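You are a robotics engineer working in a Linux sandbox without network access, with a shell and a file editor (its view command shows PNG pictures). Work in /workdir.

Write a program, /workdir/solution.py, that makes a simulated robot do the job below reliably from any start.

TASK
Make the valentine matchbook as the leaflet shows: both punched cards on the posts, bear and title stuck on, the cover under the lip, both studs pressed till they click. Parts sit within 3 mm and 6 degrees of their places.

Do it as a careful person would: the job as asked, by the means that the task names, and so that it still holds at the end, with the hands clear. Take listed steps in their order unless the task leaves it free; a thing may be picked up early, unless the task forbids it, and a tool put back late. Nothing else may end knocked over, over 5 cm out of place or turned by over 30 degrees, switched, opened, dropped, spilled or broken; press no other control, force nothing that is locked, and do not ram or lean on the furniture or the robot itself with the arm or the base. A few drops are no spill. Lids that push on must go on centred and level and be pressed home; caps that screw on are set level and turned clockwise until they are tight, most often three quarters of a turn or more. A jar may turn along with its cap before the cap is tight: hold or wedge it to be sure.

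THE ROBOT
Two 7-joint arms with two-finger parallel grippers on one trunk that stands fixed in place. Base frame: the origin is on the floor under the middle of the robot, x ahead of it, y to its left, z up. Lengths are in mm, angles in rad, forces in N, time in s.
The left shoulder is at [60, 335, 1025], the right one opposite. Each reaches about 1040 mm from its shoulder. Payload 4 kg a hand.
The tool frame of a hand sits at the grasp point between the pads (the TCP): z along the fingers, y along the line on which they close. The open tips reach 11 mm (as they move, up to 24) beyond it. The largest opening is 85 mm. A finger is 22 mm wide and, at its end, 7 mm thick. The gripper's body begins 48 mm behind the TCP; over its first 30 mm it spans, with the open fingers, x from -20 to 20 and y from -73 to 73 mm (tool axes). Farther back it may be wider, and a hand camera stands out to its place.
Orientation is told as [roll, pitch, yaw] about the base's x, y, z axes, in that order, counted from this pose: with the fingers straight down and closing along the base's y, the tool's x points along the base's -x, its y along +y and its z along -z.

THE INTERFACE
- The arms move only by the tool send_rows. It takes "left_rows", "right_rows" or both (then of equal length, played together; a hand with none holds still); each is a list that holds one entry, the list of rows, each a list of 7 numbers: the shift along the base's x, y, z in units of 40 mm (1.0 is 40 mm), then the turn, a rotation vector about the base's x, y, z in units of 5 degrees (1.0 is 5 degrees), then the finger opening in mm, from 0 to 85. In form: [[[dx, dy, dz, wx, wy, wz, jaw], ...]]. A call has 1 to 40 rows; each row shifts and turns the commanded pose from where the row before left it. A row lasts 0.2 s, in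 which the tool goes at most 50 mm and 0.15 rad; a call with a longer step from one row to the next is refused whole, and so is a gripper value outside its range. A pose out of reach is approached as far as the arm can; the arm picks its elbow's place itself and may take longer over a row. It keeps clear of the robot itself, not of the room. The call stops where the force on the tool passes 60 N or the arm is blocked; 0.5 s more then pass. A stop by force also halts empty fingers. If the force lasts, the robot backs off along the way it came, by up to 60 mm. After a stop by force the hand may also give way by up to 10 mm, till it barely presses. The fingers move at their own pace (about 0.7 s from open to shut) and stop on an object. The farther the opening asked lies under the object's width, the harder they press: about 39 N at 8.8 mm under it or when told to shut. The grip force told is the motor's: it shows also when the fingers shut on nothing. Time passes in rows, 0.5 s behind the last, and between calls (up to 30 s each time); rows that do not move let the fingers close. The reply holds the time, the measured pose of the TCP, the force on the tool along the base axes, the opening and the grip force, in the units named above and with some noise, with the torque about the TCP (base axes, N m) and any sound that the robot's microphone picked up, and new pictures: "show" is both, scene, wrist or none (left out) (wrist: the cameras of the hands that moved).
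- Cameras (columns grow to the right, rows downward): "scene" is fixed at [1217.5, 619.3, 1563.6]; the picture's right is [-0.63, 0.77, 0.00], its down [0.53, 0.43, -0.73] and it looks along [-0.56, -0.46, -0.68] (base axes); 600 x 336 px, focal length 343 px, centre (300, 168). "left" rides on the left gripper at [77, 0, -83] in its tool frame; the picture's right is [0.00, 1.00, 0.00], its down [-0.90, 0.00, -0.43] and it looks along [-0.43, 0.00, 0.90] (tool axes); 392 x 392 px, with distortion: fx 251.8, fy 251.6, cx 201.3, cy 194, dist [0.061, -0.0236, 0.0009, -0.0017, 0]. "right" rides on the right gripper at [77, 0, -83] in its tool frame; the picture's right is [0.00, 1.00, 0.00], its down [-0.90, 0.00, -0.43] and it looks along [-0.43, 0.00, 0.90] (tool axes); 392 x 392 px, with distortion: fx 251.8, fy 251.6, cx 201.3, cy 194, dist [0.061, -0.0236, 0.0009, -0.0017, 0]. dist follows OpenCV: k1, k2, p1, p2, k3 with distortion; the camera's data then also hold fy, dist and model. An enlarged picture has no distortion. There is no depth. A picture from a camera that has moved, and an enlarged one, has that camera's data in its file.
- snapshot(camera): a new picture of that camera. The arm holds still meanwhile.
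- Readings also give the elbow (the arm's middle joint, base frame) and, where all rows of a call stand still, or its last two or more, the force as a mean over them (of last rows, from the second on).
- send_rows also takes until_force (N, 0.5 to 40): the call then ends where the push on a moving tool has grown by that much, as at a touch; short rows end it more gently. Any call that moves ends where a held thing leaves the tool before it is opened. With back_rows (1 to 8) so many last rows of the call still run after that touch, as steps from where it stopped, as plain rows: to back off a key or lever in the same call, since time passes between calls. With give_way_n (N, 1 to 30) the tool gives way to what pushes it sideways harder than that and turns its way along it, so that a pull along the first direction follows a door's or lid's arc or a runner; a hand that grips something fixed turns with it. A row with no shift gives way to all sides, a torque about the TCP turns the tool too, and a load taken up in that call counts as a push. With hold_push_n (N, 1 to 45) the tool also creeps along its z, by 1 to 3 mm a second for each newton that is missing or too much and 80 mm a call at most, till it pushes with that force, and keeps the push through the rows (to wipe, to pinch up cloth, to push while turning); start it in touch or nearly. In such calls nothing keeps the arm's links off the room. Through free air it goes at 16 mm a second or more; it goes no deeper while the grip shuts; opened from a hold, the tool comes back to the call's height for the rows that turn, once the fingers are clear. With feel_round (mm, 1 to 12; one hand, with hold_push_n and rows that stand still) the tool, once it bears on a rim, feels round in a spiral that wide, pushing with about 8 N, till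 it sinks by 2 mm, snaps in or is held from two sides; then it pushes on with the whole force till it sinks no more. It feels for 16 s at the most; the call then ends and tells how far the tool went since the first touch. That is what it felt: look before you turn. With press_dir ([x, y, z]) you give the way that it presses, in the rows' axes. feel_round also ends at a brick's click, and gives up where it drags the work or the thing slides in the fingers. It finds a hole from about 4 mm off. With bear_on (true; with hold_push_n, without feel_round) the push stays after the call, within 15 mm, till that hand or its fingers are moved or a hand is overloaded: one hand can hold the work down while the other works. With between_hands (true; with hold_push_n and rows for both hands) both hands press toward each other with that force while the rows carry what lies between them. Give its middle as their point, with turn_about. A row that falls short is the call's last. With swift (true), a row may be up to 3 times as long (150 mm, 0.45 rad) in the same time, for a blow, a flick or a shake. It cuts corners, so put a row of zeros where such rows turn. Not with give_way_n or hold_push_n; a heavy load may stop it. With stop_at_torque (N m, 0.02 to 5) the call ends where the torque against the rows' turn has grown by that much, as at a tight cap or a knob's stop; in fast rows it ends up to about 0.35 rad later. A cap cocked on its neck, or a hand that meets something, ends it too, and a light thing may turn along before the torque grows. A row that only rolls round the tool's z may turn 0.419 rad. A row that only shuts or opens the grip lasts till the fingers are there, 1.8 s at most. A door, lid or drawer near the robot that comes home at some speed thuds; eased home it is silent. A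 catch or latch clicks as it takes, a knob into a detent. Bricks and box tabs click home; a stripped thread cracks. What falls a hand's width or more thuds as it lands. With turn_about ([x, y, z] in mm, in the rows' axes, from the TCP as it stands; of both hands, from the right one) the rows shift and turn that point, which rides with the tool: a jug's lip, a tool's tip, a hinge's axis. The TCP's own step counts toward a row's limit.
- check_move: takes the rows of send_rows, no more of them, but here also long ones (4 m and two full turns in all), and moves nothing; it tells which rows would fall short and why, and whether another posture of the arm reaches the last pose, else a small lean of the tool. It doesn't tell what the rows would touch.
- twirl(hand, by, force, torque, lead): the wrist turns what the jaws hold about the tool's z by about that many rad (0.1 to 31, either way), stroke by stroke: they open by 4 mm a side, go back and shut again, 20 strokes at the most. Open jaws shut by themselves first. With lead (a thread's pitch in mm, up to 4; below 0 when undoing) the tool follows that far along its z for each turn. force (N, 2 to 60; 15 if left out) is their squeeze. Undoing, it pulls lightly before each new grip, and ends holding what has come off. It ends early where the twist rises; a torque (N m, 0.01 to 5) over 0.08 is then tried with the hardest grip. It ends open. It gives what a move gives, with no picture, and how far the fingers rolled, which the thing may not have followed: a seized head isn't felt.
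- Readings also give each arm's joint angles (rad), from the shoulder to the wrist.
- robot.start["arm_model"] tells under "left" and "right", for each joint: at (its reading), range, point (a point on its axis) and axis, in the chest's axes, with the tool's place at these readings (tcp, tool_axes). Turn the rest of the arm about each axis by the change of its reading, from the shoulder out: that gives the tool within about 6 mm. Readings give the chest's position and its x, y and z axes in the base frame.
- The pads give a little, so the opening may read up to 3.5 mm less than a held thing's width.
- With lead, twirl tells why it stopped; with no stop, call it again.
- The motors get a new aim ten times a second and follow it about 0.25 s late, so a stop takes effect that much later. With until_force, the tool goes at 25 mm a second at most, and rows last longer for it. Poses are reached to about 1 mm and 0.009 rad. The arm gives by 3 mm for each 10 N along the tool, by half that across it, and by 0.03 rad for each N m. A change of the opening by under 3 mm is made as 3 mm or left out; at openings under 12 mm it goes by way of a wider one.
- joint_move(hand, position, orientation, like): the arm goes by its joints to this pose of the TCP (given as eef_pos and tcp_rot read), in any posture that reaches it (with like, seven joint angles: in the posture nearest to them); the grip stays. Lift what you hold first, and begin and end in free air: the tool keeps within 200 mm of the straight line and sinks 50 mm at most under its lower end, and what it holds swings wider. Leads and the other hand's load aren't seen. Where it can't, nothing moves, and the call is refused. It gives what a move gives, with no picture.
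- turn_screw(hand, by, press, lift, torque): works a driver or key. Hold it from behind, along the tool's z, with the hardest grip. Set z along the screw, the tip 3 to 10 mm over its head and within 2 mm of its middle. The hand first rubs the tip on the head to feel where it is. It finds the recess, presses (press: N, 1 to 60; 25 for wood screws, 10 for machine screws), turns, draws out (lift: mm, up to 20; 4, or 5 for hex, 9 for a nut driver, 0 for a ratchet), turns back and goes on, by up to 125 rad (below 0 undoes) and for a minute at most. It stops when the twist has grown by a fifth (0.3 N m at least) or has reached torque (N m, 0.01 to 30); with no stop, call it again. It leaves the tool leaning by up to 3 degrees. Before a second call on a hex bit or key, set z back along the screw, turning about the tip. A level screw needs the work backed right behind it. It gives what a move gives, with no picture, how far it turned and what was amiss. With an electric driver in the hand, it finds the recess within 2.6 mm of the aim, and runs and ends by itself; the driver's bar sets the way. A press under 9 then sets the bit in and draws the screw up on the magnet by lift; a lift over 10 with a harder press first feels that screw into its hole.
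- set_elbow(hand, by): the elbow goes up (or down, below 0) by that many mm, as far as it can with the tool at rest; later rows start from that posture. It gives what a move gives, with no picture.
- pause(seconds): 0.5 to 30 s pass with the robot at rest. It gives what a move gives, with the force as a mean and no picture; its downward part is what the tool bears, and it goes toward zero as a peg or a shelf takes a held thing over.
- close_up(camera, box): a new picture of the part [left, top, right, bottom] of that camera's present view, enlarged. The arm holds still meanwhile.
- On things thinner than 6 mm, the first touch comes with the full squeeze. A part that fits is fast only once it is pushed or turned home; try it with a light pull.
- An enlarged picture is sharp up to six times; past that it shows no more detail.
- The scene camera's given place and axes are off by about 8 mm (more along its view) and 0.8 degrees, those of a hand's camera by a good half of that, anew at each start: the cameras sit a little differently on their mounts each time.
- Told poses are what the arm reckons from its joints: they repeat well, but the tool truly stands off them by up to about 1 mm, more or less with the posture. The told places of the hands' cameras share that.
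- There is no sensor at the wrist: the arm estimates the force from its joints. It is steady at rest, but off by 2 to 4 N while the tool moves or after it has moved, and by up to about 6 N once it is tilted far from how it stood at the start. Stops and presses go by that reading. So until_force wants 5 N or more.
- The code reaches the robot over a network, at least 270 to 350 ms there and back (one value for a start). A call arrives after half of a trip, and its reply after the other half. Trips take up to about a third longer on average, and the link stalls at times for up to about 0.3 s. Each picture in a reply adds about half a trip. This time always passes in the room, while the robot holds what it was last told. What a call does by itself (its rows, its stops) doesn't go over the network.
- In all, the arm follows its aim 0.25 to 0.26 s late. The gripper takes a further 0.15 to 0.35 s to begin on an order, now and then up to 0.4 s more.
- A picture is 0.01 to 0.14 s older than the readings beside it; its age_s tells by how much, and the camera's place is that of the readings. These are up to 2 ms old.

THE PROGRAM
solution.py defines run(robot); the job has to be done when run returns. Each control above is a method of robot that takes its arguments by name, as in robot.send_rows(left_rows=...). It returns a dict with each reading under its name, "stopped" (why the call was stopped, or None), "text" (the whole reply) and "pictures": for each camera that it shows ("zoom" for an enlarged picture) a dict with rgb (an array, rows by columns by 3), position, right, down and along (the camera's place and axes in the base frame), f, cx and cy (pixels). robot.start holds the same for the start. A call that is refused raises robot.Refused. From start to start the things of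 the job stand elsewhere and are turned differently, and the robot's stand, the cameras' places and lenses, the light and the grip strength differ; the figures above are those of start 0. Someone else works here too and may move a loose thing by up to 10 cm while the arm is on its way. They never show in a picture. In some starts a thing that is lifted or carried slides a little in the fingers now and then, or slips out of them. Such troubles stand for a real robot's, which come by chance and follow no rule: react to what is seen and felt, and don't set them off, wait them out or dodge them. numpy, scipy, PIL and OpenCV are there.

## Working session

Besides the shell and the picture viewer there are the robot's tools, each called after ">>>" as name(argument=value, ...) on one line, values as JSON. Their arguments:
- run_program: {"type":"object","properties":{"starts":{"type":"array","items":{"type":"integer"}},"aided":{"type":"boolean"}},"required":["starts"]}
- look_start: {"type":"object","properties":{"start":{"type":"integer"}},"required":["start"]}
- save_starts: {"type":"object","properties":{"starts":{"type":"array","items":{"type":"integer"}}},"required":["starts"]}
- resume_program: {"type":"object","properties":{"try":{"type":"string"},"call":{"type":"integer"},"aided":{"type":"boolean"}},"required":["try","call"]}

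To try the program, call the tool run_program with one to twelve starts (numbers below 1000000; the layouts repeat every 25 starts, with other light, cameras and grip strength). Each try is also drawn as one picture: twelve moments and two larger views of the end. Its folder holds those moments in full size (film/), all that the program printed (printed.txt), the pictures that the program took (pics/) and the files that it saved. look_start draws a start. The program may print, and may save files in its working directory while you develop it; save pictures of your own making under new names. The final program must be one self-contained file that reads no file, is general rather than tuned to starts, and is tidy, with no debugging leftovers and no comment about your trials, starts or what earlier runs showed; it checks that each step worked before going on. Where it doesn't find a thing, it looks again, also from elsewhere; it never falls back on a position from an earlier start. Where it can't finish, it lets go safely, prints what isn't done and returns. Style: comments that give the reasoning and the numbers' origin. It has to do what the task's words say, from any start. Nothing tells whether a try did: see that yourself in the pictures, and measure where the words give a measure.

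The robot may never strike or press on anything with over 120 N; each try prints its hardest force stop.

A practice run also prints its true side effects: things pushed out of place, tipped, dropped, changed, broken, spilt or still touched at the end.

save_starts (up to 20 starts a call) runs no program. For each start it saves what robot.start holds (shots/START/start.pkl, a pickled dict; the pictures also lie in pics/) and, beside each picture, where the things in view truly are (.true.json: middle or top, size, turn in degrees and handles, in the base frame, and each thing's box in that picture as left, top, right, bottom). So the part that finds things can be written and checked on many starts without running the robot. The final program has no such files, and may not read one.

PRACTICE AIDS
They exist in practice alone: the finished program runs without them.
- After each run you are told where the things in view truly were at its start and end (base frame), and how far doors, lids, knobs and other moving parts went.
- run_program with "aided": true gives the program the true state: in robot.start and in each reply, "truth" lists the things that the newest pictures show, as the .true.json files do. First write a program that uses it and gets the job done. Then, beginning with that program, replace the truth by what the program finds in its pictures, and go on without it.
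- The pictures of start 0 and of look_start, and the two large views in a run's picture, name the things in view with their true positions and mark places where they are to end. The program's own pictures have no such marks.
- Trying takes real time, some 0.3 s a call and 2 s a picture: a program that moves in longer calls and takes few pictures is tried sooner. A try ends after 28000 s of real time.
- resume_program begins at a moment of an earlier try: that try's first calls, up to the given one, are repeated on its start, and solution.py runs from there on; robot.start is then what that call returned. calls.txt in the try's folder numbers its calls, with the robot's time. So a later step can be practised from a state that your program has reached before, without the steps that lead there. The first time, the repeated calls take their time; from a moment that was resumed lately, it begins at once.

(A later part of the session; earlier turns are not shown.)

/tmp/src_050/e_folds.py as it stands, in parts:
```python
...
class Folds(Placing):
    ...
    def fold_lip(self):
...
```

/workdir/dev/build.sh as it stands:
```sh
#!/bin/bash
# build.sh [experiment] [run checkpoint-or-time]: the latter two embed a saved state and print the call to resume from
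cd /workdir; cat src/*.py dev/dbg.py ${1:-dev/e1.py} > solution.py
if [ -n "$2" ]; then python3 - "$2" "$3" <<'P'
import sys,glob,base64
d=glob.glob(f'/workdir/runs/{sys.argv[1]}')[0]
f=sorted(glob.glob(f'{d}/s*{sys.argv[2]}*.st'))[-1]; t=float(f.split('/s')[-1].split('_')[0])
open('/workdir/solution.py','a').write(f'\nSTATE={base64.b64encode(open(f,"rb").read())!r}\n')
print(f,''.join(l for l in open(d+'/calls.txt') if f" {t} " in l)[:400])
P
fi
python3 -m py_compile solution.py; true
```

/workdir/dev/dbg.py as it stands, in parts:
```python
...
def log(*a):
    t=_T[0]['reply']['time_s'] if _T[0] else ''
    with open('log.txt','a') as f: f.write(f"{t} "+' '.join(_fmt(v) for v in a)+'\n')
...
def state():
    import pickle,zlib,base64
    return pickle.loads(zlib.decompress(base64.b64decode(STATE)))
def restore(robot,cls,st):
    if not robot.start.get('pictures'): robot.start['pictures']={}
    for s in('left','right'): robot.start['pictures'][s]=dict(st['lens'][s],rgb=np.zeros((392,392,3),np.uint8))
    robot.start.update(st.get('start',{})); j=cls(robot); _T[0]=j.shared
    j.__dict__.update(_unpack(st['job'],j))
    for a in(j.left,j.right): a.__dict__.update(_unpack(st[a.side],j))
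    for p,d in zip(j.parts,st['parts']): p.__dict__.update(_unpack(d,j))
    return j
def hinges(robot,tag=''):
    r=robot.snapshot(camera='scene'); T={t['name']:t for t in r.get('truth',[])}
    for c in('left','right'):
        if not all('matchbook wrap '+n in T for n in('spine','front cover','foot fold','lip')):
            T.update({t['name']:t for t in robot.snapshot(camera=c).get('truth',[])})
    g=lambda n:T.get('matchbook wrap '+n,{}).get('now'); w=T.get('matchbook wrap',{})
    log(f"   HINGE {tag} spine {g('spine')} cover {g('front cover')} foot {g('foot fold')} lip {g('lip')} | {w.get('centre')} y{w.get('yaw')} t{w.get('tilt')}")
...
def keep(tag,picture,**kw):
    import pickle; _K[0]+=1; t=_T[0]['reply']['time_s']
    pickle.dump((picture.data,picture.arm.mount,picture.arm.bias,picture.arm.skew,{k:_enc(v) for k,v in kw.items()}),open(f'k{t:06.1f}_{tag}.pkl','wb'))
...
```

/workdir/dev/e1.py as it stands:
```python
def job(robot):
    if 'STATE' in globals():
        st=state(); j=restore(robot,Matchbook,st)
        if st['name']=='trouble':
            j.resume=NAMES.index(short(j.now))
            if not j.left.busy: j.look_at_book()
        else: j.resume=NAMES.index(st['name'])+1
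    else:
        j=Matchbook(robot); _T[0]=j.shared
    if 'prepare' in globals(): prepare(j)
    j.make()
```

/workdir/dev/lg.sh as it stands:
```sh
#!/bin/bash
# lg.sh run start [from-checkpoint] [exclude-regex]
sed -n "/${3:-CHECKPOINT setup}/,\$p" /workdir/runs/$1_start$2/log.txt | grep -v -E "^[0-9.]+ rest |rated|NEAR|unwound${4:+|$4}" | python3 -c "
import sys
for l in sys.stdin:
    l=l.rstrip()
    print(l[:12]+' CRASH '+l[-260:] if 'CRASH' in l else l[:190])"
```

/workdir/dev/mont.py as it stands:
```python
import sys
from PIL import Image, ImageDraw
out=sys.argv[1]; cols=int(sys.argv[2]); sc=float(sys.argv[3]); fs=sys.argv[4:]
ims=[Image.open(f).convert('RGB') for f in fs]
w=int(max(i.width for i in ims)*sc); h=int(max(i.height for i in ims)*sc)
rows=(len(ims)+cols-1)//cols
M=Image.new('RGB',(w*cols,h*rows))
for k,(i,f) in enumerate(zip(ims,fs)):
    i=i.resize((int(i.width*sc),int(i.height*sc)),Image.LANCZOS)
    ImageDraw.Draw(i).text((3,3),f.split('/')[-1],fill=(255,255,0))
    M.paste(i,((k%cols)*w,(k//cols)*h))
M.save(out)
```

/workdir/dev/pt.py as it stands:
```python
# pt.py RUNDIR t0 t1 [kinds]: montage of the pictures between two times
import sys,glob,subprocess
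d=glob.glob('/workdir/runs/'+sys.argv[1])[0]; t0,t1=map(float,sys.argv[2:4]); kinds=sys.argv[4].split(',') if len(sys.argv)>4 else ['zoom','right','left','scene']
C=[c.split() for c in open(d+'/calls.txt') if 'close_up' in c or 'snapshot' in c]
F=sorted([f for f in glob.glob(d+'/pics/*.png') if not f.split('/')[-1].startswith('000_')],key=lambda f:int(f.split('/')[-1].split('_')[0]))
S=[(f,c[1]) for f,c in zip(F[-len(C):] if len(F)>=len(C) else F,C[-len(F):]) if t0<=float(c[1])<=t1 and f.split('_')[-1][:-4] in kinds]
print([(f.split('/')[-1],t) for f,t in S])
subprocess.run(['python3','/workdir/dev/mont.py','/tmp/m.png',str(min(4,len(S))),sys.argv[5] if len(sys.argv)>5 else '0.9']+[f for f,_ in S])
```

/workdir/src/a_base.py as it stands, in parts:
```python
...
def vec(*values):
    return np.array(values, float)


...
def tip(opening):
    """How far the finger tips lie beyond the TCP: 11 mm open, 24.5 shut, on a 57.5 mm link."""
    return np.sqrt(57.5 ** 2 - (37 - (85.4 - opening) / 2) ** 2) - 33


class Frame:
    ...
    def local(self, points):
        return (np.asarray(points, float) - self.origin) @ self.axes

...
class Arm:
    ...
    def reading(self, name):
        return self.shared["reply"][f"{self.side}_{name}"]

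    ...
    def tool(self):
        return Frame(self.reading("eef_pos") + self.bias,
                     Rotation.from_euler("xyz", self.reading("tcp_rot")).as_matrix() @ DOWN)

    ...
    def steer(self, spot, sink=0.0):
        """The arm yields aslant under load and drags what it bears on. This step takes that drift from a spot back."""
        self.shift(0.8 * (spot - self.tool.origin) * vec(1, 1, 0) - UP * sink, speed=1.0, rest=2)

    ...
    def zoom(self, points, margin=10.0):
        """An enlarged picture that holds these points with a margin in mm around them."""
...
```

```bash
cd /workdir; dev/lg.sh 054 62 "CHECKPOINT bear" | head -40; grep -h -E "HINGE lip down|lip held" runs/05[14]_start*/log.txt | cut -c1-130; python3 dev/pt.py 054_start62 820 900 zoom,left,right 1.0
```

```text
734.5 CHECKPOINT bear
734.5    TRUE bear sticker:[691, -37, 773] y180.0 t0 | blue card:[690, -28, 770] y180.0 t0 | pink card:[690, -29, 771] y180.0 t0
734.5 book <[0.74, 0.99, 0.16] y0.00 t0.0> 111
734.5 card <[-0.31, -0.91, -0.06] y0.06 t0.3> [0.33, -0.02, 0.06] 0.78
734.5 misplaced pink card <[-0.31, -0.91, -0.06] y0.06 t0.3>
745.5 strays [-74.04, -266.77, -2.0]
768.2 book <[0.65, 1.56, -0.02] y-0.01 t0.1> 165
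820.2 cover held [-0.11, 5.38, 4.02] [-3.0, -0.8, 10.9]
820.2    HINGE cover down spine 87.0 cover 94.1 foot 0.9 lip -0.0 | [690.0, -30.0, 768.0] y180.0 t0
820.2 CHECKPOINT cover
824.9 book <[0.56, 0.41, -0.27] y-0.29 t0.0> 83
824.9 cover check 0.09
867.7 lip held [-20.63, 43.38, 6.14] [1.4, 0.8, 5.8]
867.7    HINGE lip down spine 87.6 cover 93.5 foot 119.5 lip 46.4 | [691.0, -30.0, 768.0] y180.0 t0
872.0 CHECKPOINT folded
875.9 see stud [0.36, 0.26, 0.0] [-0.0, 0.0, -0.0] 0.03
889.8 TROUBLE forced drop stud1 0.62
889.8    TRUE red press stud:[616, -190, 770] y5.0 t0 | red press stud:[713, -118, 775] y-41.0 t90
894.6 see stud [0.37, 0.29, 0.0] [-0.0, -0.0, -0.0] 0.05
911.9 held stud [-0.31, 0.12, -0.0] 0.47
911.9    TRUE red press stud:[709, -12, 789] y5.0 t0 | red press stud:[713, -119, 775] y-41.0 t90
911.9 socket [17.5, 39.7, 6.6] 0.08
911.9 TROUBLE a post's mouth is not to be seen
911.9    TRUE red press stud:[709, -12, 789] y5.0 t0 | red press stud:[713, -119, 775] y-41.0 t90
930.6 strays [-72.33, -159.54, -2.0] [31.87, -84.78, -2.0]
941.2 stud [-74.61, -159.45, 4.3] [-0.0, -0.0, 1.0] error 0.14 ground -7.66
949.1 strays [31.8, -85.16, -2.0] [-71.9, -266.08, -2.0]
953.2 see stud [-0.11, 0.42, 0.0] [-0.0, 0.0, 0.0] 0.05
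970.5 held stud [0.31, 0.49, -0.0] 0.31
970.5    TRUE red press stud:[709, -11, 789] y7.0 t1 | red press stud:[713, -119, 775] y-41.0 t90
970.5 socket [17.9, 38.5, 6.6] 0.09
970.5 TROUBLE a post's mouth is not to be seen
970.5    TRUE red press stud:[709, -11, 789] y7.0 t1 | red press stud:[713, -119, 775] y-41.0 t90
989.2 strays [-72.07, -159.59, -2.0] [32.13, -84.85, -2.0]
1000.0 stud [-74.47, -159.13, 4.3] [-0.0, 0.0, 1.0] error 0.14 ground -7.55
1007.4 strays [31.39, -84.67, -2.0] [-73.99, -267.01, -2.0]
1011.4 see stud [-0.19, 0.33, 0.0] [-0.0, -0.0, -0.0] 0.04
1028.7 held stud [0.79, 0.73, -0.0] 0.31
1028.7    TRUE red press stud:[708, -12, 789] y7.0 t0 | red press stud:[713, -119, 775] y-41.0 t90
1028.7 socket [18.0, 38.1, 6.6] 0.09
590.3 lip held [-20.86, 43.76, 5.55] [-4.6, -1.8, 8.2]
590.3    HINGE lip down spine 86.8 cover 94.3 foot 85.0 lip 96.8 | [639.0, -28.0, 768.0] y179.0 t0
535.2 lip held [-21.21, 44.05, 4.98] [-0.8, -1.6, 7.7]
535.2    HINGE lip down spine 88.6 cover 92.6 foot 89.9 lip 95.9 | [641.0, -30.0, 768.0] y179.0 t0
553.4 lip held [-21.46, 43.18, 5.41] [-1.0, 0.4, 9.3]
553.4    HINGE lip down spine 88.0 cover 93.2 foot 97.5 lip 84.9 | [690.0, -30.0, 768.0] y-180.0 t0
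583.2 lip held [-21.53, 42.96, 5.43] [-1.5, 0.8, 8.2]
583.2    HINGE lip down spine 90.4 cover 90.8 foot 92.0 lip 90.7 | [691.0, 21.0, 768.0] y180.0 t0
540.7 lip held [-20.87, 43.6, 4.36] [-1.8, -2.0, 8.6]
540.7    HINGE lip down spine 89.4 cover 92.0 foot 90.7 lip 95.5 | [691.0, -80.0, 768.0] y180.0 t0
546.1 lip held [-20.89, 43.84, 5.74] [-3.0, 1.7, 7.3]
546.1    HINGE lip down spine 87.6 cover 93.5 foot 87.5 lip 94.6 | [640.0, -80.0, 768.0] y180.0 t0
690.2 lip held [-21.09, 43.98, 5.05] [-0.8, 4.7, 6.7]
690.2    HINGE lip down spine 88.8 cover 92.5 foot 90.3 lip 95.6 | [691.0, -28.0, 768.0] y180.0 t0
519.2 lip held [-22.06, 42.92, 5.46] [-1.1, 2.8, 4.3]
519.2    HINGE lip down spine 88.8 cover 92.4 foot 94.2 lip 88.5 | [692.0, -78.0, 768.0] y180.0 t0
633.8 lip held [-21.71, 43.75, 5.3] [-4.7, -0.4, 7.3]
633.8    HINGE lip down spine 89.7 cover 91.5 foot 87.8 lip 94.3 | [642.0, 21.0, 768.0] y179.0 t0
558.7 lip held [-22.32, 43.98, 4.89] [-3.6, -2.1, 5.6]
558.7    HINGE lip down spine 88.0 cover 93.2 foot 89.9 lip 95.7 | [690.0, -30.0, 768.0] y-180.0 t0
646.3 lip held [-21.91, 43.59, 5.63] [-0.7, -1.8, 6.6]
646.3    HINGE lip down spine 89.3 cover 91.9 foot 95.7 lip 86.9 | [643.0, -30.0, 768.0] y180.0 t0
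541.9 lip held [-21.45, 43.43, 5.4] [0.9, 3.0, 8.3]
541.9    HINGE lip down spine 89.1 cover 92.0 foot 96.6 lip 85.9 | [690.0, -80.0, 768.0] y180.0 t0
867.7 lip held [-20.63, 43.38, 6.14] [1.4, 0.8, 5.8]
867.7    HINGE lip down spine 87.6 cover 93.5 foot 119.5 lip 46.4 | [691.0, -30.0, 768.0] y180.0 t0
691.0 lip held [-22.25, 43.35, 5.36] [-3.4, 2.3, 6.2]
691.0    HINGE lip down spine 86.8 cover 94.4 foot 85.2 lip 96.7 | [641.0, -31.0, 768.0] y-180.0 t0
708.9 lip held [-21.32, 42.5, 5.04] [-0.6, -1.2, 7.7]
708.9    HINGE lip down spine 87.7 cover 93.5 foot 90.1 lip 95.5 | [692.0, -129.0, 768.0] y180.0 t0
649.5 lip held [-21.37, 43.49, 5.4] [0.5, -0.4, 5.2]
649.5    HINGE lip down spine 89.9 cover 91.3 foot 86.2 lip 95.8 | [641.0, 22.0, 768.0] y-179.0 t0
621.4 lip held [-21.48, 43.36, 5.75] [0.8, -4.1, 4.1]
621.4    HINGE lip down spine 87.2 cover 94.0 foot 97.0 lip 85.4 | [590.0, -29.0, 768.0] y180.0 t0
711.9 lip held [-21.49, 43.4, 5.26] [-4.7, -0.5, 7.2]
711.9    HINGE lip down spine 86.9 cover 94.3 foot 88.7 lip 93.7 | [641.0, -29.0, 768.0] y180.0 t0
720.7 lip held [-21.95, 43.28, 5.71] [-2.3, -0.1, 6.9]
720.7    HINGE lip down spine 87.7 cover 93.5 foot 93.2 lip 89.5 | [691.0, 71.0, 768.0] y-180.0 t0
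[('471_zoom.png', '825.3'), ('494_zoom.png', '876.3'), ('504_zoom.png', '895.0')]
```

View /tmp/m.png

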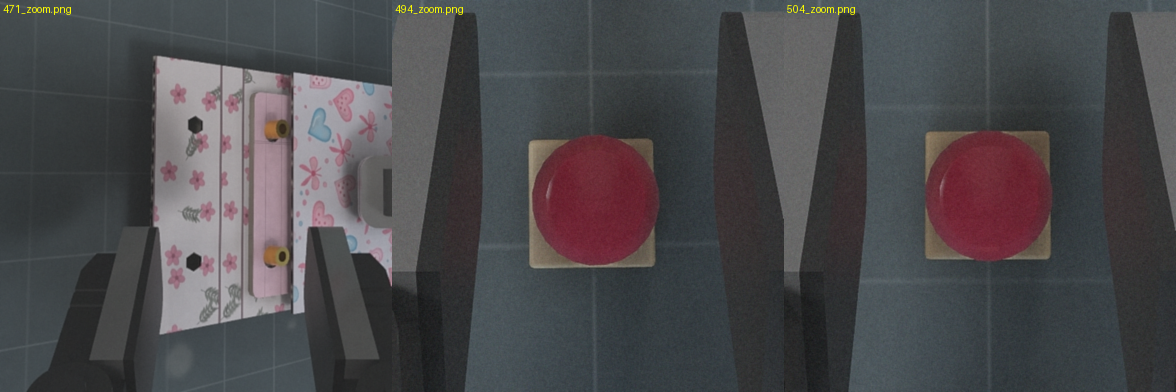

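```bash
cd /workdir; grep -E " 86[4-9]\.| 87[0-2]\." runs/054_start62/calls.txt; cat > dev/e7.py <<'E'
def job(robot):
    st=state(); j=restore(robot,Matchbook,st); L,R=j.left,j.right
    spot=L.tool.origin
    for dy in (0,1.5,3,4.5,6,7.5):
        if dy:
            L.steer(spot+j.book.axes@vec(0,dy,0)); L.steer(spot+j.book.axes@vec(0,dy,0))
        log(dy,j.book.local(L.tool(-11,-7,tip(0))),L.reading('ft_force')); hinges(robot,'x')
        for a in (L,R):
            p=a.zoom(j.book([(x,y,8) for x in (-5,35) for y in (25,55)]),margin=5); keep('lip'+a.side,p,book=j.book)
E
dev/build.sh dev/e7.py 054_start62 folded
```

```text
437 864.0 s send_rows
438 865.9 s send_rows
439 867.7 s send_rows
440 868.1 s snapshot
441 870.2 s send_rows
442 872.0 s send_rows
/workdir/runs/054_start62/s0872.0_folded.st 442 872.0 s send_rows
```

>>> resume_program(try="runs/054_start62", call=439, aided=true)

```text
start 62: the program ran to its end; ended at 893 s after 28 calls; force stops 0; side effects: mb book cover is still touched; mb book foot is still touched; mb book lip is still touched; picture: runs/057_start62/film.png
truly, at the start (base frame, mm): blue punched card middle [725.0, 155.0, 771.0], turned 178.0 degrees; pink punched card middle [725.0, -275.0, 771.0], turned -178.0 degrees; padded bear sticker middle [630.0, 138.0, 771.0], turned 180.0 degrees; padded title sticker middle [630.0, -295.0, 771.0], turned 180.0 degrees; red press stud middle [634.0, -9.0, 766.0], turned 163.0 degrees; red press stud middle [758.0, -90.0, 766.0], turned 4.0 degrees; matchbook wrap front cover middle [690.0, -133.0, 768.0], turned to -0.0 degrees (shut 90.0, open 0.0); matchbook wrap spine middle [690.0, -86.0, 768.0], turned to -0.0 degrees (shut 90.0, open 0.0); grey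 project board middle [685.0, -60.0, 760.0], turned -90.0 degrees; matchbook wrap middle [690.0, -30.0, 768.0], turned 180.0 degrees; matchbook wrap foot fold middle [690.0, 26.0, 768.0], turned to 0.0 degrees (shut 90.0, open 0.0); matchbook wrap lip middle [690.0, 41.0, 768.0], turned to 0.0 degrees (shut 90.0, open 0.0); matchbook leaflet middle [675.0, 463.0, 883.0], turned -95.0 degrees; floral card scrap middle [886.0, -204.0, 756.0], turned -92.0 degrees
truly, at the end (base frame, mm): blue punched card middle [690.0, -28.0, 770.0], turned 180.0 degrees; pink punched card middle [690.0, -28.0, 771.0], turned 180.0 degrees; padded bear sticker middle [691.0, -36.0, 773.0], turned 180.0 degrees; red press stud middle [616.0, -235.0, 770.0], turned -7.0 degrees; matchbook wrap front cover middle [691.0, -37.0, 774.0], turned to 94.9 degrees (shut 90.0, open 0.0); matchbook wrap middle [691.0, -30.0, 768.0], turned 180.0 degrees; matchbook wrap foot fold middle [691.0, 20.0, 772.0], turned to 124.0 degrees (shut 90.0, open 0.0); matchbook wrap lip middle [691.0, 9.0, 782.0], turned to 21.4 degrees (shut 90.0, open 0.0); grey project board middle [686.0, -60.0, 760.0], turned -90.0 degrees; matchbook wrap spine middle [691.0, -82.0, 772.0], turned to 86.3 degrees (shut 90.0, open 0.0); floral card scrap middle [886.0, -204.0, 756.0], turned -92.0 degrees; decorated library card middle [968.0, -128.0, 765.0], turned -68.0 degrees; envelope cutout middle [963.0, 135.0, 757.0], turned -90.0 degrees; black craft mat middle [999.0, -101.0, 753.0], turned -90.0 degrees; scoring board middle [1020.0, -87.0, 762.0], turned -89.0 degrees; black jar lid middle [1013.0, 58.0, 769.0], turned -89.0 degrees
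truly, parts that move: matchbook wrap front cover turns from 90 (shut) to 0 (open) degrees: -0 at the start, -0.3 to 95.8 on the way, 94.9 at the end; matchbook wrap spine turns from 90 (shut) to 0 (open) degrees: -0 at the start, -1.5 to 118.7 on the way, 86.3 at the end; matchbook wrap foot fold turns from 90 (shut) to 0 (open) degrees: 0 at the start, -0.3 to 124 on the way, 124 at the end; matchbook wrap lip turns from 90 (shut) to 0 (open) degrees: 0 at the start, -0.7 to 85.7 on the way, 21.4 at the end
```

```bash
cd /workdir; cat runs/057_start62/log.txt | cut -c1-200; python3 dev/pt.py 057_start62 868 1000 zoom 0.9
```

```text
867.7 0 [-20.56, 43.38, 6.14] [1.4, 0.8, 5.8]
867.7    HINGE x spine 87.6 cover 93.5 foot 119.5 lip 46.4 | [691.0, -30.0, 768.0] y180.0 t0
872.4 1.50 [-20.85, 44.58, 5.54] [1.3, 0.9, 5.9]
872.4    HINGE x spine 87.7 cover 93.5 foot 118.4 lip 49.8 | [691.0, -30.0, 768.0] y180.0 t0
877.3 3 [-21.1, 46.46, 5.14] [0.8, 0.4, 3.8]
877.3    HINGE x spine 87.7 cover 93.5 foot 118.3 lip 50.1 | [691.0, -30.0, 768.0] y180.0 t0
881.8 4.50 [-20.82, 48.71, 4.42] [-1.0, 2.8, 4.9]
881.8    HINGE x spine 87.0 cover 94.2 foot 122.5 lip 35.7 | [691.0, -30.0, 768.0] y180.0 t0
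886.2 6 [-20.77, 48.79, 4.52] [-0.4, 1.4, 3.7]
886.2    HINGE x spine 87.0 cover 94.2 foot 122.4 lip 34.6 | [691.0, -30.0, 768.0] y180.0 t0
891.2 7.50 [-19.94, 52.08, 2.68] [1.7, 3.5, 1.2]
891.2    HINGE x spine 86.4 cover 94.8 foot 123.8 lip 21.4 | [691.0, -30.0, 768.0] y180.0 t0
[('494_zoom.png', '868.7'), ('495_zoom.png', '869.2'), ('499_zoom.png', '873.3'), ('500_zoom.png', '873.8'), ('504_zoom.png', '878.2'), ('505_zoom.png', '878.7'), ('509_zoom.png', '882.7'), ('510_zoom.png', '883.1'), ('514_zoom.png', '887.2'), ('515_zoom.png', '887.7'), ('519_zoom.png', '892.1'), ('520_zoom.png', '892.6')]
```

View /tmp/m.png

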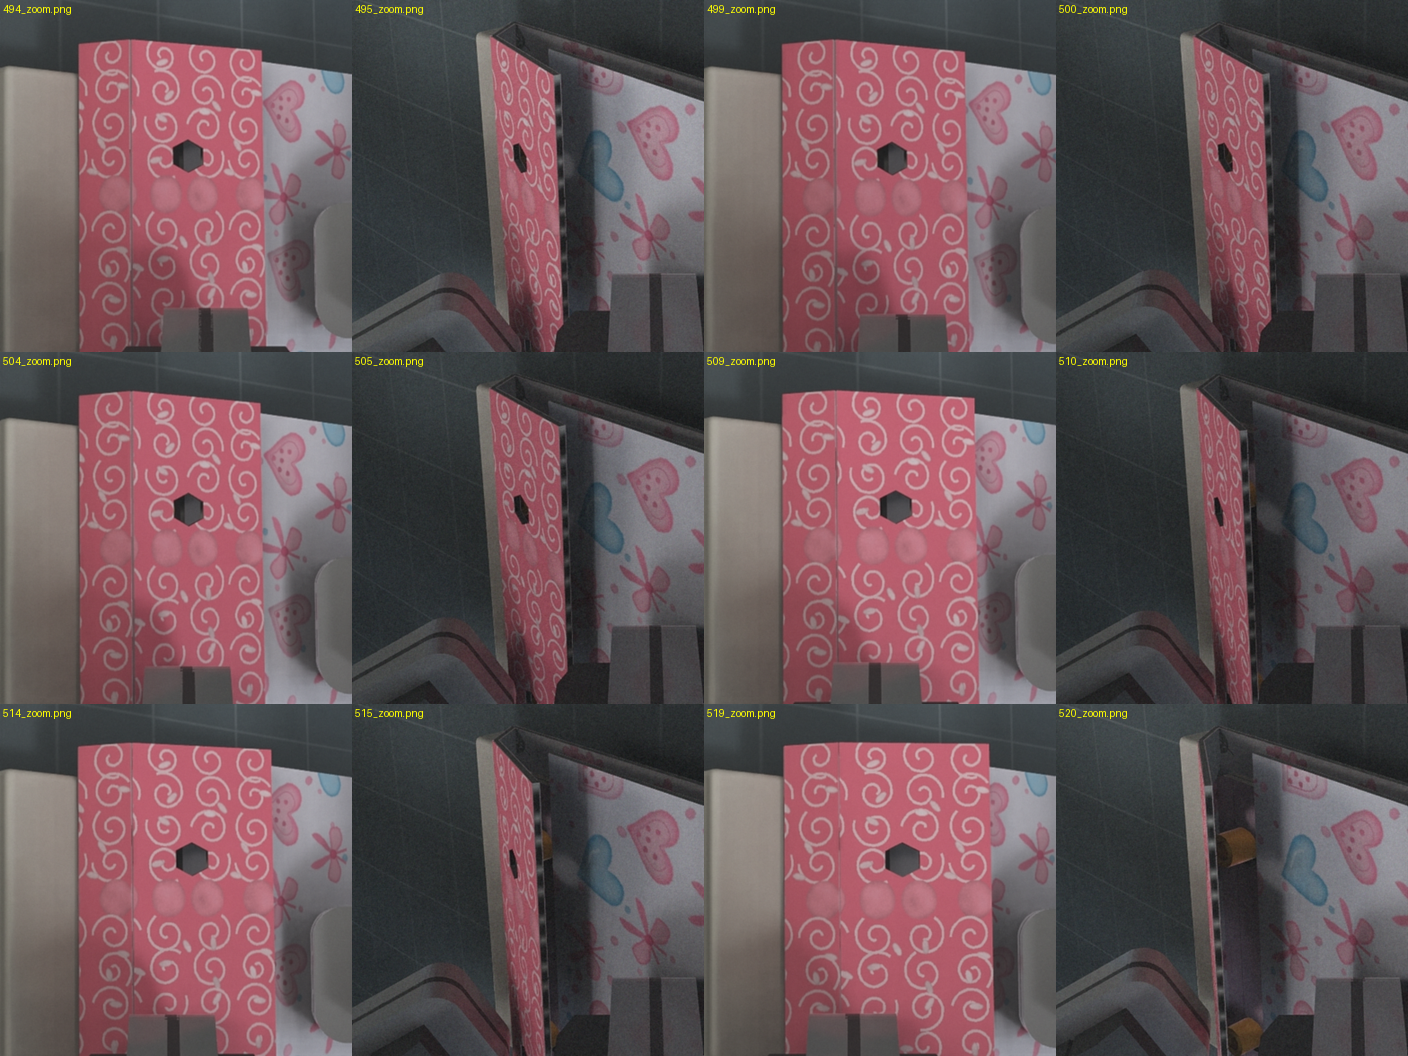

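```bash
cd /workdir; awk '$2>820 && $2<870' runs/054_start62/calls.txt; cat > dev/e7.py <<'E'
def job(robot):
    st=state(); j=restore(robot,Matchbook,st); L,R=j.left,j.right
    log(j.book.local(L.tool(-11,-7-L.reading('grip_width')/2,tip(L.reading('grip_width')))),L.reading('ft_force'),L.reading('grip_width')); hinges(robot,'x')
E
dev/build.sh dev/e7.py 054_start62 folded
```

```text
419 820.2 s send_rows
420 820.6 s snapshot
421 824.9 s send_rows
422 825.3 s close_up
423 826.9 s send_rows
424 828.6 s send_rows
425 830.0 s send_rows
426 832.1 s send_rows
427 837.4 s send_rows
428 839.9 s send_rows
429 842.8 s send_rows
430 846.1 s send_rows
431 848.6 s send_rows
432 851.0 s send_rows
433 854.7 s send_rows
434 856.5 s send_rows
435 859.4 s send_rows
436 862.2 s send_rows
437 864.0 s send_rows
438 865.9 s send_rows
439 867.7 s send_rows
440 868.1 s snapshot
/workdir/runs/054_start62/s0872.0_folded.st 442 872.0 s send_rows
```

>>> resume_program(try="runs/054_start62", call=436, aided=true)

```text
start 62: the program ran to its end; ended at 863 s after 1 calls; force stops 0; side effects: mb book cover is still touched; mb book lip is still touched; picture: runs/058_start62/film.png
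truly, at the start (base frame, mm): blue punched card middle [725.0, 155.0, 771.0], turned 178.0 degrees; pink punched card middle [725.0, -275.0, 771.0], turned -178.0 degrees; padded bear sticker middle [630.0, 138.0, 771.0], turned 180.0 degrees; padded title sticker middle [630.0, -295.0, 771.0], turned 180.0 degrees; red press stud middle [634.0, -9.0, 766.0], turned 163.0 degrees; red press stud middle [758.0, -90.0, 766.0], turned 4.0 degrees; matchbook wrap front cover middle [690.0, -133.0, 768.0], turned to -0.0 degrees (shut 90.0, open 0.0); matchbook wrap spine middle [690.0, -86.0, 768.0], turned to -0.0 degrees (shut 90.0, open 0.0); grey project board middle [685.0, -60.0, 760.0], turned -90.0 degrees; matchbook wrap middle [690.0, -30.0, 768.0], turned 180.0 degrees; matchbook wrap foot fold middle [690.0, 26.0, 768.0], turned to 0.0 degrees (shut 90.0, open 0.0); matchbook wrap lip middle [690.0, 41.0, 768.0], turned to 0.0 degrees (shut 90.0, open 0.0); matchbook leaflet middle [675.0, 463.0, 883.0], turned -95.0 degrees; floral card scrap middle [886.0, -204.0, 756.0], turned -92.0 degrees
truly, at the end (base frame, mm): blue punched card middle [690.0, -28.0, 770.0], turned 180.0 degrees; pink punched card middle [690.0, -28.0, 771.0], turned 180.0 degrees; padded bear sticker middle [690.0, -36.0, 773.0], turned 180.0 degrees; red press stud middle [616.0, -235.0, 770.0], turned -7.0 degrees; matchbook wrap front cover middle [691.0, -37.0, 774.0], turned to 93.6 degrees (shut 90.0, open 0.0); matchbook wrap middle [691.0, -30.0, 768.0], turned 180.0 degrees; matchbook wrap lip middle [691.0, 9.0, 781.0], turned to 39.5 degrees (shut 90.0, open 0.0); matchbook wrap foot fold middle [691.0, 21.0, 772.0], turned to 115.0 degrees (shut 90.0, open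 0.0); grey project board middle [686.0, -60.0, 760.0], turned -90.0 degrees; matchbook wrap spine middle [691.0, -82.0, 772.0], turned to 87.6 degrees (shut 90.0, open 0.0); floral card scrap middle [886.0, -204.0, 756.0], turned -92.0 degrees; decorated library card middle [968.0, -128.0, 765.0], turned -68.0 degrees; black craft mat middle [999.0, -101.0, 753.0], turned -90.0 degrees; envelope cutout middle [963.0, 135.0, 757.0], turned -90.0 degrees; scoring board middle [1020.0, -87.0, 762.0], turned -89.0 degrees; black jar lid middle [1013.0, 58.0, 769.0], turned -89.0 degrees
truly, parts that move: matchbook wrap front cover turns from 90 (shut) to 0 (open) degrees: -0 at the start, -0.3 to 95.8 on the way, 93.6 at the end; matchbook wrap spine turns from 90 (shut) to 0 (open) degrees: -0 at the start, -1.5 to 118.7 on the way, 87.6 at the end; matchbook wrap foot fold turns from 90 (shut) to 0 (open) degrees: 0 at the start, -0.3 to 118.2 on the way, 115 at the end; matchbook wrap lip turns from 90 (shut) to 0 (open) degrees: 0 at the start, -0.7 to 85.7 on the way, 39.5 at the end
```

>>> resume_program(try="runs/054_start62", call=435, aided=true)

```text
start 62: the program ran to its end; ended at 860 s after 1 calls; force stops 0; side effects: mb book cover is still touched; mb book lip is still touched; picture: runs/059_start62/film.png
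truly, at the start (base frame, mm): blue punched card middle [725.0, 155.0, 771.0], turned 178.0 degrees; pink punched card middle [725.0, -275.0, 771.0], turned -178.0 degrees; padded bear sticker middle [630.0, 138.0, 771.0], turned 180.0 degrees; padded title sticker middle [630.0, -295.0, 771.0], turned 180.0 degrees; red press stud middle [634.0, -9.0, 766.0], turned 163.0 degrees; red press stud middle [758.0, -90.0, 766.0], turned 4.0 degrees; matchbook wrap front cover middle [690.0, -133.0, 768.0], turned to -0.0 degrees (shut 90.0, open 0.0); matchbook wrap spine middle [690.0, -86.0, 768.0], turned to -0.0 degrees (shut 90.0, open 0.0); grey project board middle [685.0, -60.0, 760.0], turned -90.0 degrees; matchbook wrap middle [690.0, -30.0, 768.0], turned 180.0 degrees; matchbook wrap foot fold middle [690.0, 26.0, 768.0], turned to 0.0 degrees (shut 90.0, open 0.0); matchbook wrap lip middle [690.0, 41.0, 768.0], turned to 0.0 degrees (shut 90.0, open 0.0); matchbook leaflet middle [675.0, 463.0, 883.0], turned -95.0 degrees; floral card scrap middle [886.0, -204.0, 756.0], turned -92.0 degrees
truly, at the end (base frame, mm): blue punched card middle [690.0, -28.0, 770.0], turned 180.0 degrees; pink punched card middle [690.0, -28.0, 771.0], turned 180.0 degrees; padded bear sticker middle [690.0, -36.0, 773.0], turned 180.0 degrees; red press stud middle [616.0, -235.0, 770.0], turned -7.0 degrees; matchbook wrap front cover middle [691.0, -37.0, 774.0], turned to 93.6 degrees (shut 90.0, open 0.0); matchbook wrap middle [691.0, -30.0, 768.0], turned 180.0 degrees; matchbook wrap lip middle [691.0, 10.0, 781.0], turned to 42.4 degrees (shut 90.0, open 0.0); matchbook wrap foot fold middle [691.0, 21.0, 772.0], turned to 109.4 degrees (shut 90.0, open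 0.0); grey project board middle [686.0, -60.0, 760.0], turned -90.0 degrees; matchbook wrap spine middle [691.0, -82.0, 772.0], turned to 87.6 degrees (shut 90.0, open 0.0); floral card scrap middle [886.0, -204.0, 756.0], turned -92.0 degrees; decorated library card middle [968.0, -128.0, 765.0], turned -68.0 degrees; black craft mat middle [999.0, -101.0, 753.0], turned -90.0 degrees; envelope cutout middle [963.0, 135.0, 757.0], turned -90.0 degrees; scoring board middle [1020.0, -87.0, 762.0], turned -89.0 degrees; black jar lid middle [1013.0, 58.0, 769.0], turned -89.0 degrees
truly, parts that move: matchbook wrap front cover turns from 90 (shut) to 0 (open) degrees: -0 at the start, -0.3 to 95.8 on the way, 93.6 at the end; matchbook wrap spine turns from 90 (shut) to 0 (open) degrees: -0 at the start, -1.5 to 118.7 on the way, 87.6 at the end; matchbook wrap foot fold turns from 90 (shut) to 0 (open) degrees: 0 at the start, -0.3 to 118.2 on the way, 109.4 at the end; matchbook wrap lip turns from 90 (shut) to 0 (open) degrees: 0 at the start, -0.7 to 85.7 on the way, 42.4 at the end
```

```bash
cd /workdir; cat runs/05[89]_start62/log.txt | cut -c1-200
```

```text
862.2 [-21.06, 43.78, 8.38] [0.7, 1.3, 1.1] 0.00
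862.2    HINGE x spine 87.6 cover 93.6 foot 115.0 lip 39.5 | [691.0, -30.0, 768.0] y180.0 t0
859.4 [-21.76, 44.0, 9.26] [1.4, -0.4, 1.5] 0.00
859.4    HINGE x spine 87.6 cover 93.6 foot 109.4 lip 42.4 | [691.0, -30.0, 768.0] y180.0 t0
```

>>> resume_program(try="runs/054_start62", call=434, aided=true)

```text
start 62: the program ran to its end; ended at 857 s after 1 calls; force stops 0; side effects: mb book cover is still touched; mb book lip is still touched; picture: runs/060_start62/film.png
truly, at the start (base frame, mm): blue punched card middle [725.0, 155.0, 771.0], turned 178.0 degrees; pink punched card middle [725.0, -275.0, 771.0], turned -178.0 degrees; padded bear sticker middle [630.0, 138.0, 771.0], turned 180.0 degrees; padded title sticker middle [630.0, -295.0, 771.0], turned 180.0 degrees; red press stud middle [634.0, -9.0, 766.0], turned 163.0 degrees; red press stud middle [758.0, -90.0, 766.0], turned 4.0 degrees; matchbook wrap front cover middle [690.0, -133.0, 768.0], turned to -0.0 degrees (shut 90.0, open 0.0); matchbook wrap spine middle [690.0, -86.0, 768.0], turned to -0.0 degrees (shut 90.0, open 0.0); grey project board middle [685.0, -60.0, 760.0], turned -90.0 degrees; matchbook wrap middle [690.0, -30.0, 768.0], turned 180.0 degrees; matchbook wrap foot fold middle [690.0, 26.0, 768.0], turned to 0.0 degrees (shut 90.0, open 0.0); matchbook wrap lip middle [690.0, 41.0, 768.0], turned to 0.0 degrees (shut 90.0, open 0.0); matchbook leaflet middle [675.0, 463.0, 883.0], turned -95.0 degrees; floral card scrap middle [886.0, -204.0, 756.0], turned -92.0 degrees
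truly, at the end (base frame, mm): blue punched card middle [690.0, -28.0, 770.0], turned 180.0 degrees; pink punched card middle [690.0, -28.0, 771.0], turned 180.0 degrees; padded bear sticker middle [690.0, -36.0, 773.0], turned 180.0 degrees; red press stud middle [616.0, -235.0, 770.0], turned -7.0 degrees; matchbook wrap front cover middle [691.0, -37.0, 774.0], turned to 93.6 degrees (shut 90.0, open 0.0); matchbook wrap middle [691.0, -30.0, 768.0], turned 180.0 degrees; matchbook wrap lip middle [691.0, 10.0, 782.0], turned to 35.5 degrees (shut 90.0, open 0.0); grey project board middle [686.0, -60.0, 760.0], turned -90.0 degrees; matchbook wrap foot fold middle [691.0, 21.0, 772.0], turned to 112.3 degrees (shut 90.0, open 0.0); matchbook wrap spine middle [691.0, -82.0, 772.0], turned to 87.6 degrees (shut 90.0, open 0.0); floral card scrap middle [886.0, -204.0, 756.0], turned -92.0 degrees; decorated library card middle [968.0, -128.0, 765.0], turned -68.0 degrees; black craft mat middle [999.0, -101.0, 753.0], turned -90.0 degrees; envelope cutout middle [963.0, 135.0, 757.0], turned -90.0 degrees; scoring board middle [1020.0, -87.0, 762.0], turned -89.0 degrees; black jar lid middle [1013.0, 58.0, 769.0], turned -89.0 degrees
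truly, parts that move: matchbook wrap front cover turns from 90 (shut) to 0 (open) degrees: -0 at the start, -0.3 to 95.8 on the way, 93.6 at the end; matchbook wrap spine turns from 90 (shut) to 0 (open) degrees: -0 at the start, -1.5 to 118.7 on the way, 87.6 at the end; matchbook wrap foot fold turns from 90 (shut) to 0 (open) degrees: 0 at the start, -0.3 to 118.2 on the way, 112.3 at the end; matchbook wrap lip turns from 90 (shut) to 0 (open) degrees: 0 at the start, -0.7 to 85.7 on the way, 35.5 at the end
```

```bash
cd /workdir; cat runs/060_start62/log.txt | cut -c1-200; grep -l "HINGE (81" runs/*/log.txt | tail -3; for f in $(grep -l "HINGE (81" runs/*/log.txt | tail -3); do grep HINGE $f | sed -n '/cover down/,$p' | cut -c1-100; done
```

```text
856.5 [-21.25, 44.52, 9.58] [1.5, 0.3, 1.0] 30.00
856.5    HINGE x spine 87.6 cover 93.6 foot 112.3 lip 35.5 | [691.0, -30.0, 768.0] y180.0 t0
runs/032_start17/log.txt
runs/034_start1/log.txt
333.3    HINGE cover down spine 87.7 cover 93.5 foot 0.5 lip -0.0 | [641.0, -31.0, 768.0] y-179.0 t0
344.4    HINGE (0, 0) spine 88.0 cover 93.2 foot 0.5 lip -0.0 | [641.0, -31.0, 768.0] y-179.0 t0
350.0    HINGE (118, 8) spine 88.1 cover 93.0 foot 110.4 lip 8.9 | [641.0, -31.0, 768.0] y-179.0 t0
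353.0    HINGE (77, 3) spine 88.2 cover 93.0 foot 75.7 lip 2.4 | [641.0, -31.0, 768.0] y-179.0 t0
356.4    HINGE (77, 3) spine 88.2 cover 92.9 foot 68.4 lip 10.5 | [641.0, -31.0, 768.0] y-179.0 t0
360.1    HINGE (0, 85) spine 88.3 cover 92.8 foot -0.5 lip 83.8 | [641.0, -30.0, 768.0] y-180.0 t0
363.0    HINGE (50, 35) spine 88.4 cover 92.8 foot 36.6 lip 48.0 | [641.0, -30.0, 768.0] y-180.0 t0
365.9    HINGE (50, 35) spine 88.4 cover 92.8 foot 39.6 lip 46.7 | [641.0, -30.0, 768.0] y-180.0 t0
369.2    HINGE (70, 70) spine 88.4 cover 92.7 foot 67.3 lip 67.3 | [641.0, -30.0, 768.0] y-180.0 t0
371.5    HINGE (81, 81) spine 88.5 cover 92.7 foot 84.0 lip 69.9 | [641.0, -30.0, 768.0] y-180.0 t0
375.0    HINGE (81, 81) spine 88.5 cover 92.6 foot 76.0 lip 77.6 | [641.0, -30.0, 768.0] y-180.0 t0
378.3    HINGE (85, 85) spine 88.6 cover 92.6 foot 84.9 lip 81.3 | [641.0, -30.0, 768.0] y-180.0 t0
384.4    HINGE lip down spine 88.6 cover 92.5 foot 84.2 lip 97.6 | [641.0, -30.0, 768.0] y-180.0 t0
387.3    HINGE let go spine 87.0 cover 93.2 foot 84.3 lip 97.5 | [641.0, -31.0, 768.0] y-180.0 t0
429.7    HINGE cover down spine 85.9 cover 95.4 foot 0.4 lip -0.0 | [640.0, -30.0, 768.0] y-180.0 t0
441.1    HINGE (0, 0) spine 86.3 cover 94.9 foot 0.4 lip -0.0 | [640.0, -29.0, 768.0] y-180.0 t0
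446.9    HINGE (118, 8) spine 86.5 cover 94.8 foot 115.0 lip 7.4 | [640.0, -29.0, 768.0] y-180.0 t0
450.0    HINGE (77, 3) spine 86.6 cover 94.7 foot 77.1 lip 2.2 | [640.0, -29.0, 768.0] y-180.0 t0
453.4    HINGE (77, 3) spine 86.6 cover 94.6 foot 70.6 lip 9.6 | [640.0, -29.0, 768.0] y-180.0 t0
457.2    HINGE (0, 85) spine 86.7 cover 94.5 foot -0.7 lip 85.5 | [640.0, -29.0, 768.0] y-180.0 t0
460.2    HINGE (50, 35) spine 86.8 cover 94.4 foot 38.8 lip 46.6 | [640.0, -29.0, 768.0] y-180.0 t0
463.4    HINGE (50, 35) spine 86.9 cover 94.4 foot 40.9 lip 47.7 | [640.0, -29.0, 768.0] y-180.0 t0
467.4    HINGE (70, 70) spine 86.9 cover 94.3 foot 61.3 lip 84.5 | [640.0, -29.0, 768.0] y-180.0 t0
469.9    HINGE (81, 81) spine 87.0 cover 94.3 foot 85.3 lip 75.0 | [640.0, -29.0, 768.0] y-180.0 t0
473.2    HINGE (81, 81) spine 87.0 cover 94.2 foot 80.9 lip 77.4 | [640.0, -29.0, 768.0] y-180.0 t0
475.9    HINGE (85, 85) spine 87.1 cover 94.2 foot 85.2 lip 76.7 | [640.0, -29.0, 768.0] y-180.0 t0
482.0    HINGE lip down spine 87.2 cover 94.1 foot 89.9 lip 96.1 | [641.0, -29.0, 768.0] y-180.0 t0
535.1    HINGE stud 1 spine None cover 95.4 foot 91.2 lip 93.4 | [641.0, -29.0, 768.0] y-180.0 t0
588.4    HINGE stud 2 spine None cover 93.8 foot 100.7 lip 77.2 | [643.0, -27.0, 768.0] y179.0 t0
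```

```bash
cd /workdir; cat > dev/e7.py <<'E'
VERBOSE=True
def job(robot):
    st=state(); j=restore(robot,Matchbook,st); L,R=j.left,j.right
    j.fold_lip()
E
dev/build.sh dev/e7.py 054_start62 cover
```

```text
/workdir/runs/054_start62/s0820.2_cover.st 419 820.2 s send_rows
```

>>> resume_program(try="runs/054_start62", call=419, aided=true)

```text
start 62: the program ran to its end; ended at 872 s after 31 calls; force stops 0; side effects: mb book cover is still touched; mb book lip is still touched; picture: runs/061_start62/film.png
truly, at the start (base frame, mm): blue punched card middle [725.0, 155.0, 771.0], turned 178.0 degrees; pink punched card middle [725.0, -275.0, 771.0], turned -178.0 degrees; padded bear sticker middle [630.0, 138.0, 771.0], turned 180.0 degrees; padded title sticker middle [630.0, -295.0, 771.0], turned 180.0 degrees; red press stud middle [634.0, -9.0, 766.0], turned 163.0 degrees; red press stud middle [758.0, -90.0, 766.0], turned 4.0 degrees; matchbook wrap front cover middle [690.0, -133.0, 768.0], turned to -0.0 degrees (shut 90.0, open 0.0); matchbook wrap spine middle [690.0, -86.0, 768.0], turned to -0.0 degrees (shut 90.0, open 0.0); grey project board middle [685.0, -60.0, 760.0], turned -90.0 degrees; matchbook wrap middle [690.0, -30.0, 768.0], turned 180.0 degrees; matchbook wrap foot fold middle [690.0, 26.0, 768.0], turned to 0.0 degrees (shut 90.0, open 0.0); matchbook wrap lip middle [690.0, 41.0, 768.0], turned to 0.0 degrees (shut 90.0, open 0.0); matchbook leaflet middle [675.0, 463.0, 883.0], turned -95.0 degrees; floral card scrap middle [886.0, -204.0, 756.0], turned -92.0 degrees
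truly, at the end (base frame, mm): blue punched card middle [690.0, -28.0, 770.0], turned 180.0 degrees; pink punched card middle [690.0, -28.0, 771.0], turned 180.0 degrees; padded bear sticker middle [691.0, -36.0, 773.0], turned 179.0 degrees; red press stud middle [616.0, -235.0, 770.0], turned -7.0 degrees; matchbook wrap front cover middle [691.0, -37.0, 774.0], turned to 93.5 degrees (shut 90.0, open 0.0); matchbook wrap middle [691.0, -30.0, 768.0], turned 180.0 degrees; matchbook wrap foot fold middle [691.0, 21.0, 772.0], turned to 116.2 degrees (shut 90.0, open 0.0); matchbook wrap lip middle [691.0, 8.0, 777.0], turned to 55.7 degrees (shut 90.0, open 0.0); grey project board middle [686.0, -60.0, 760.0], turned -90.0 degrees; matchbook wrap spine middle [691.0, -82.0, 772.0], turned to 87.7 degrees (shut 90.0, open 0.0); floral card scrap middle [886.0, -204.0, 756.0], turned -92.0 degrees; decorated library card middle [968.0, -128.0, 765.0], turned -68.0 degrees; black craft mat middle [999.0, -101.0, 753.0], turned -90.0 degrees; envelope cutout middle [963.0, 135.0, 757.0], turned -90.0 degrees; black jar lid middle [1013.0, 58.0, 769.0], turned -89.0 degrees; scoring board middle [1020.0, -87.0, 762.0], turned -89.0 degrees
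truly, parts that move: matchbook wrap front cover turns from 90 (shut) to 0 (open) degrees: -0 at the start, -0.3 to 95.8 on the way, 93.5 at the end; matchbook wrap spine turns from 90 (shut) to 0 (open) degrees: -0 at the start, -1.5 to 118.7 on the way, 87.7 at the end; matchbook wrap foot fold turns from 90 (shut) to 0 (open) degrees: 0 at the start, 0 to 117.8 on the way, 116.2 at the end; matchbook wrap lip turns from 90 (shut) to 0 (open) degrees: 0 at the start, 0 to 84.9 on the way, 55.7 at the end
```

```bash
cd /workdir; cat runs/061_start62/log.txt | cut -c1-200
```

```text
824.0 book <[0.6, 0.4, -0.26] y-0.25 t0.0> 80
824.0 cover check 0.09
831.0    HINGE (0, 0) spine 87.2 cover 93.9 foot 1.1 lip 0.4 | [691.0, -30.0, 768.0] y180.0 t0
836.7    HINGE (118, 8) spine 87.3 cover 93.9 foot 117.7 lip 6.4 | [691.0, -30.0, 768.0] y180.0 t0
839.8    HINGE (77, 3) spine 87.3 cover 93.8 foot 79.1 lip 1.9 | [691.0, -30.0, 768.0] y180.0 t0
843.2    HINGE (77, 3) spine 87.4 cover 93.8 foot 78.6 lip 1.4 | [691.0, -30.0, 768.0] y180.0 t0
847.0    HINGE (0, 85) spine 87.4 cover 93.7 foot 0.1 lip 84.9 | [691.0, -30.0, 768.0] y180.0 t0
850.0    HINGE (50, 35) spine 87.5 cover 93.7 foot 46.3 lip 39.3 | [691.0, -30.0, 768.0] y180.0 t0
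853.0    HINGE (50, 35) spine 87.5 cover 93.6 foot 53.8 lip 31.3 | [691.0, -30.0, 768.0] y180.0 t0
857.2    HINGE (70, 70) spine 87.6 cover 93.6 foot 87.6 lip 49.7 | [691.0, -30.0, 768.0] y180.0 t0
859.6    HINGE (81, 81) spine 87.6 cover 93.6 foot 104.6 lip 45.7 | [691.0, -30.0, 768.0] y180.0 t0
862.9    HINGE (81, 81) spine 87.6 cover 93.5 foot 103.1 lip 50.1 | [691.0, -30.0, 768.0] y180.0 t0
865.5    HINGE (85, 85) spine 87.6 cover 93.5 foot 110.9 lip 47.2 | [691.0, -30.0, 768.0] y180.0 t0
871.7 lip held [-21.89, 43.41, 5.51] [-2.2, 3.3, 6.9]
871.7    HINGE lip down spine 87.7 cover 93.5 foot 116.2 lip 55.7 | [691.0, -30.0, 768.0] y180.0 t0
```

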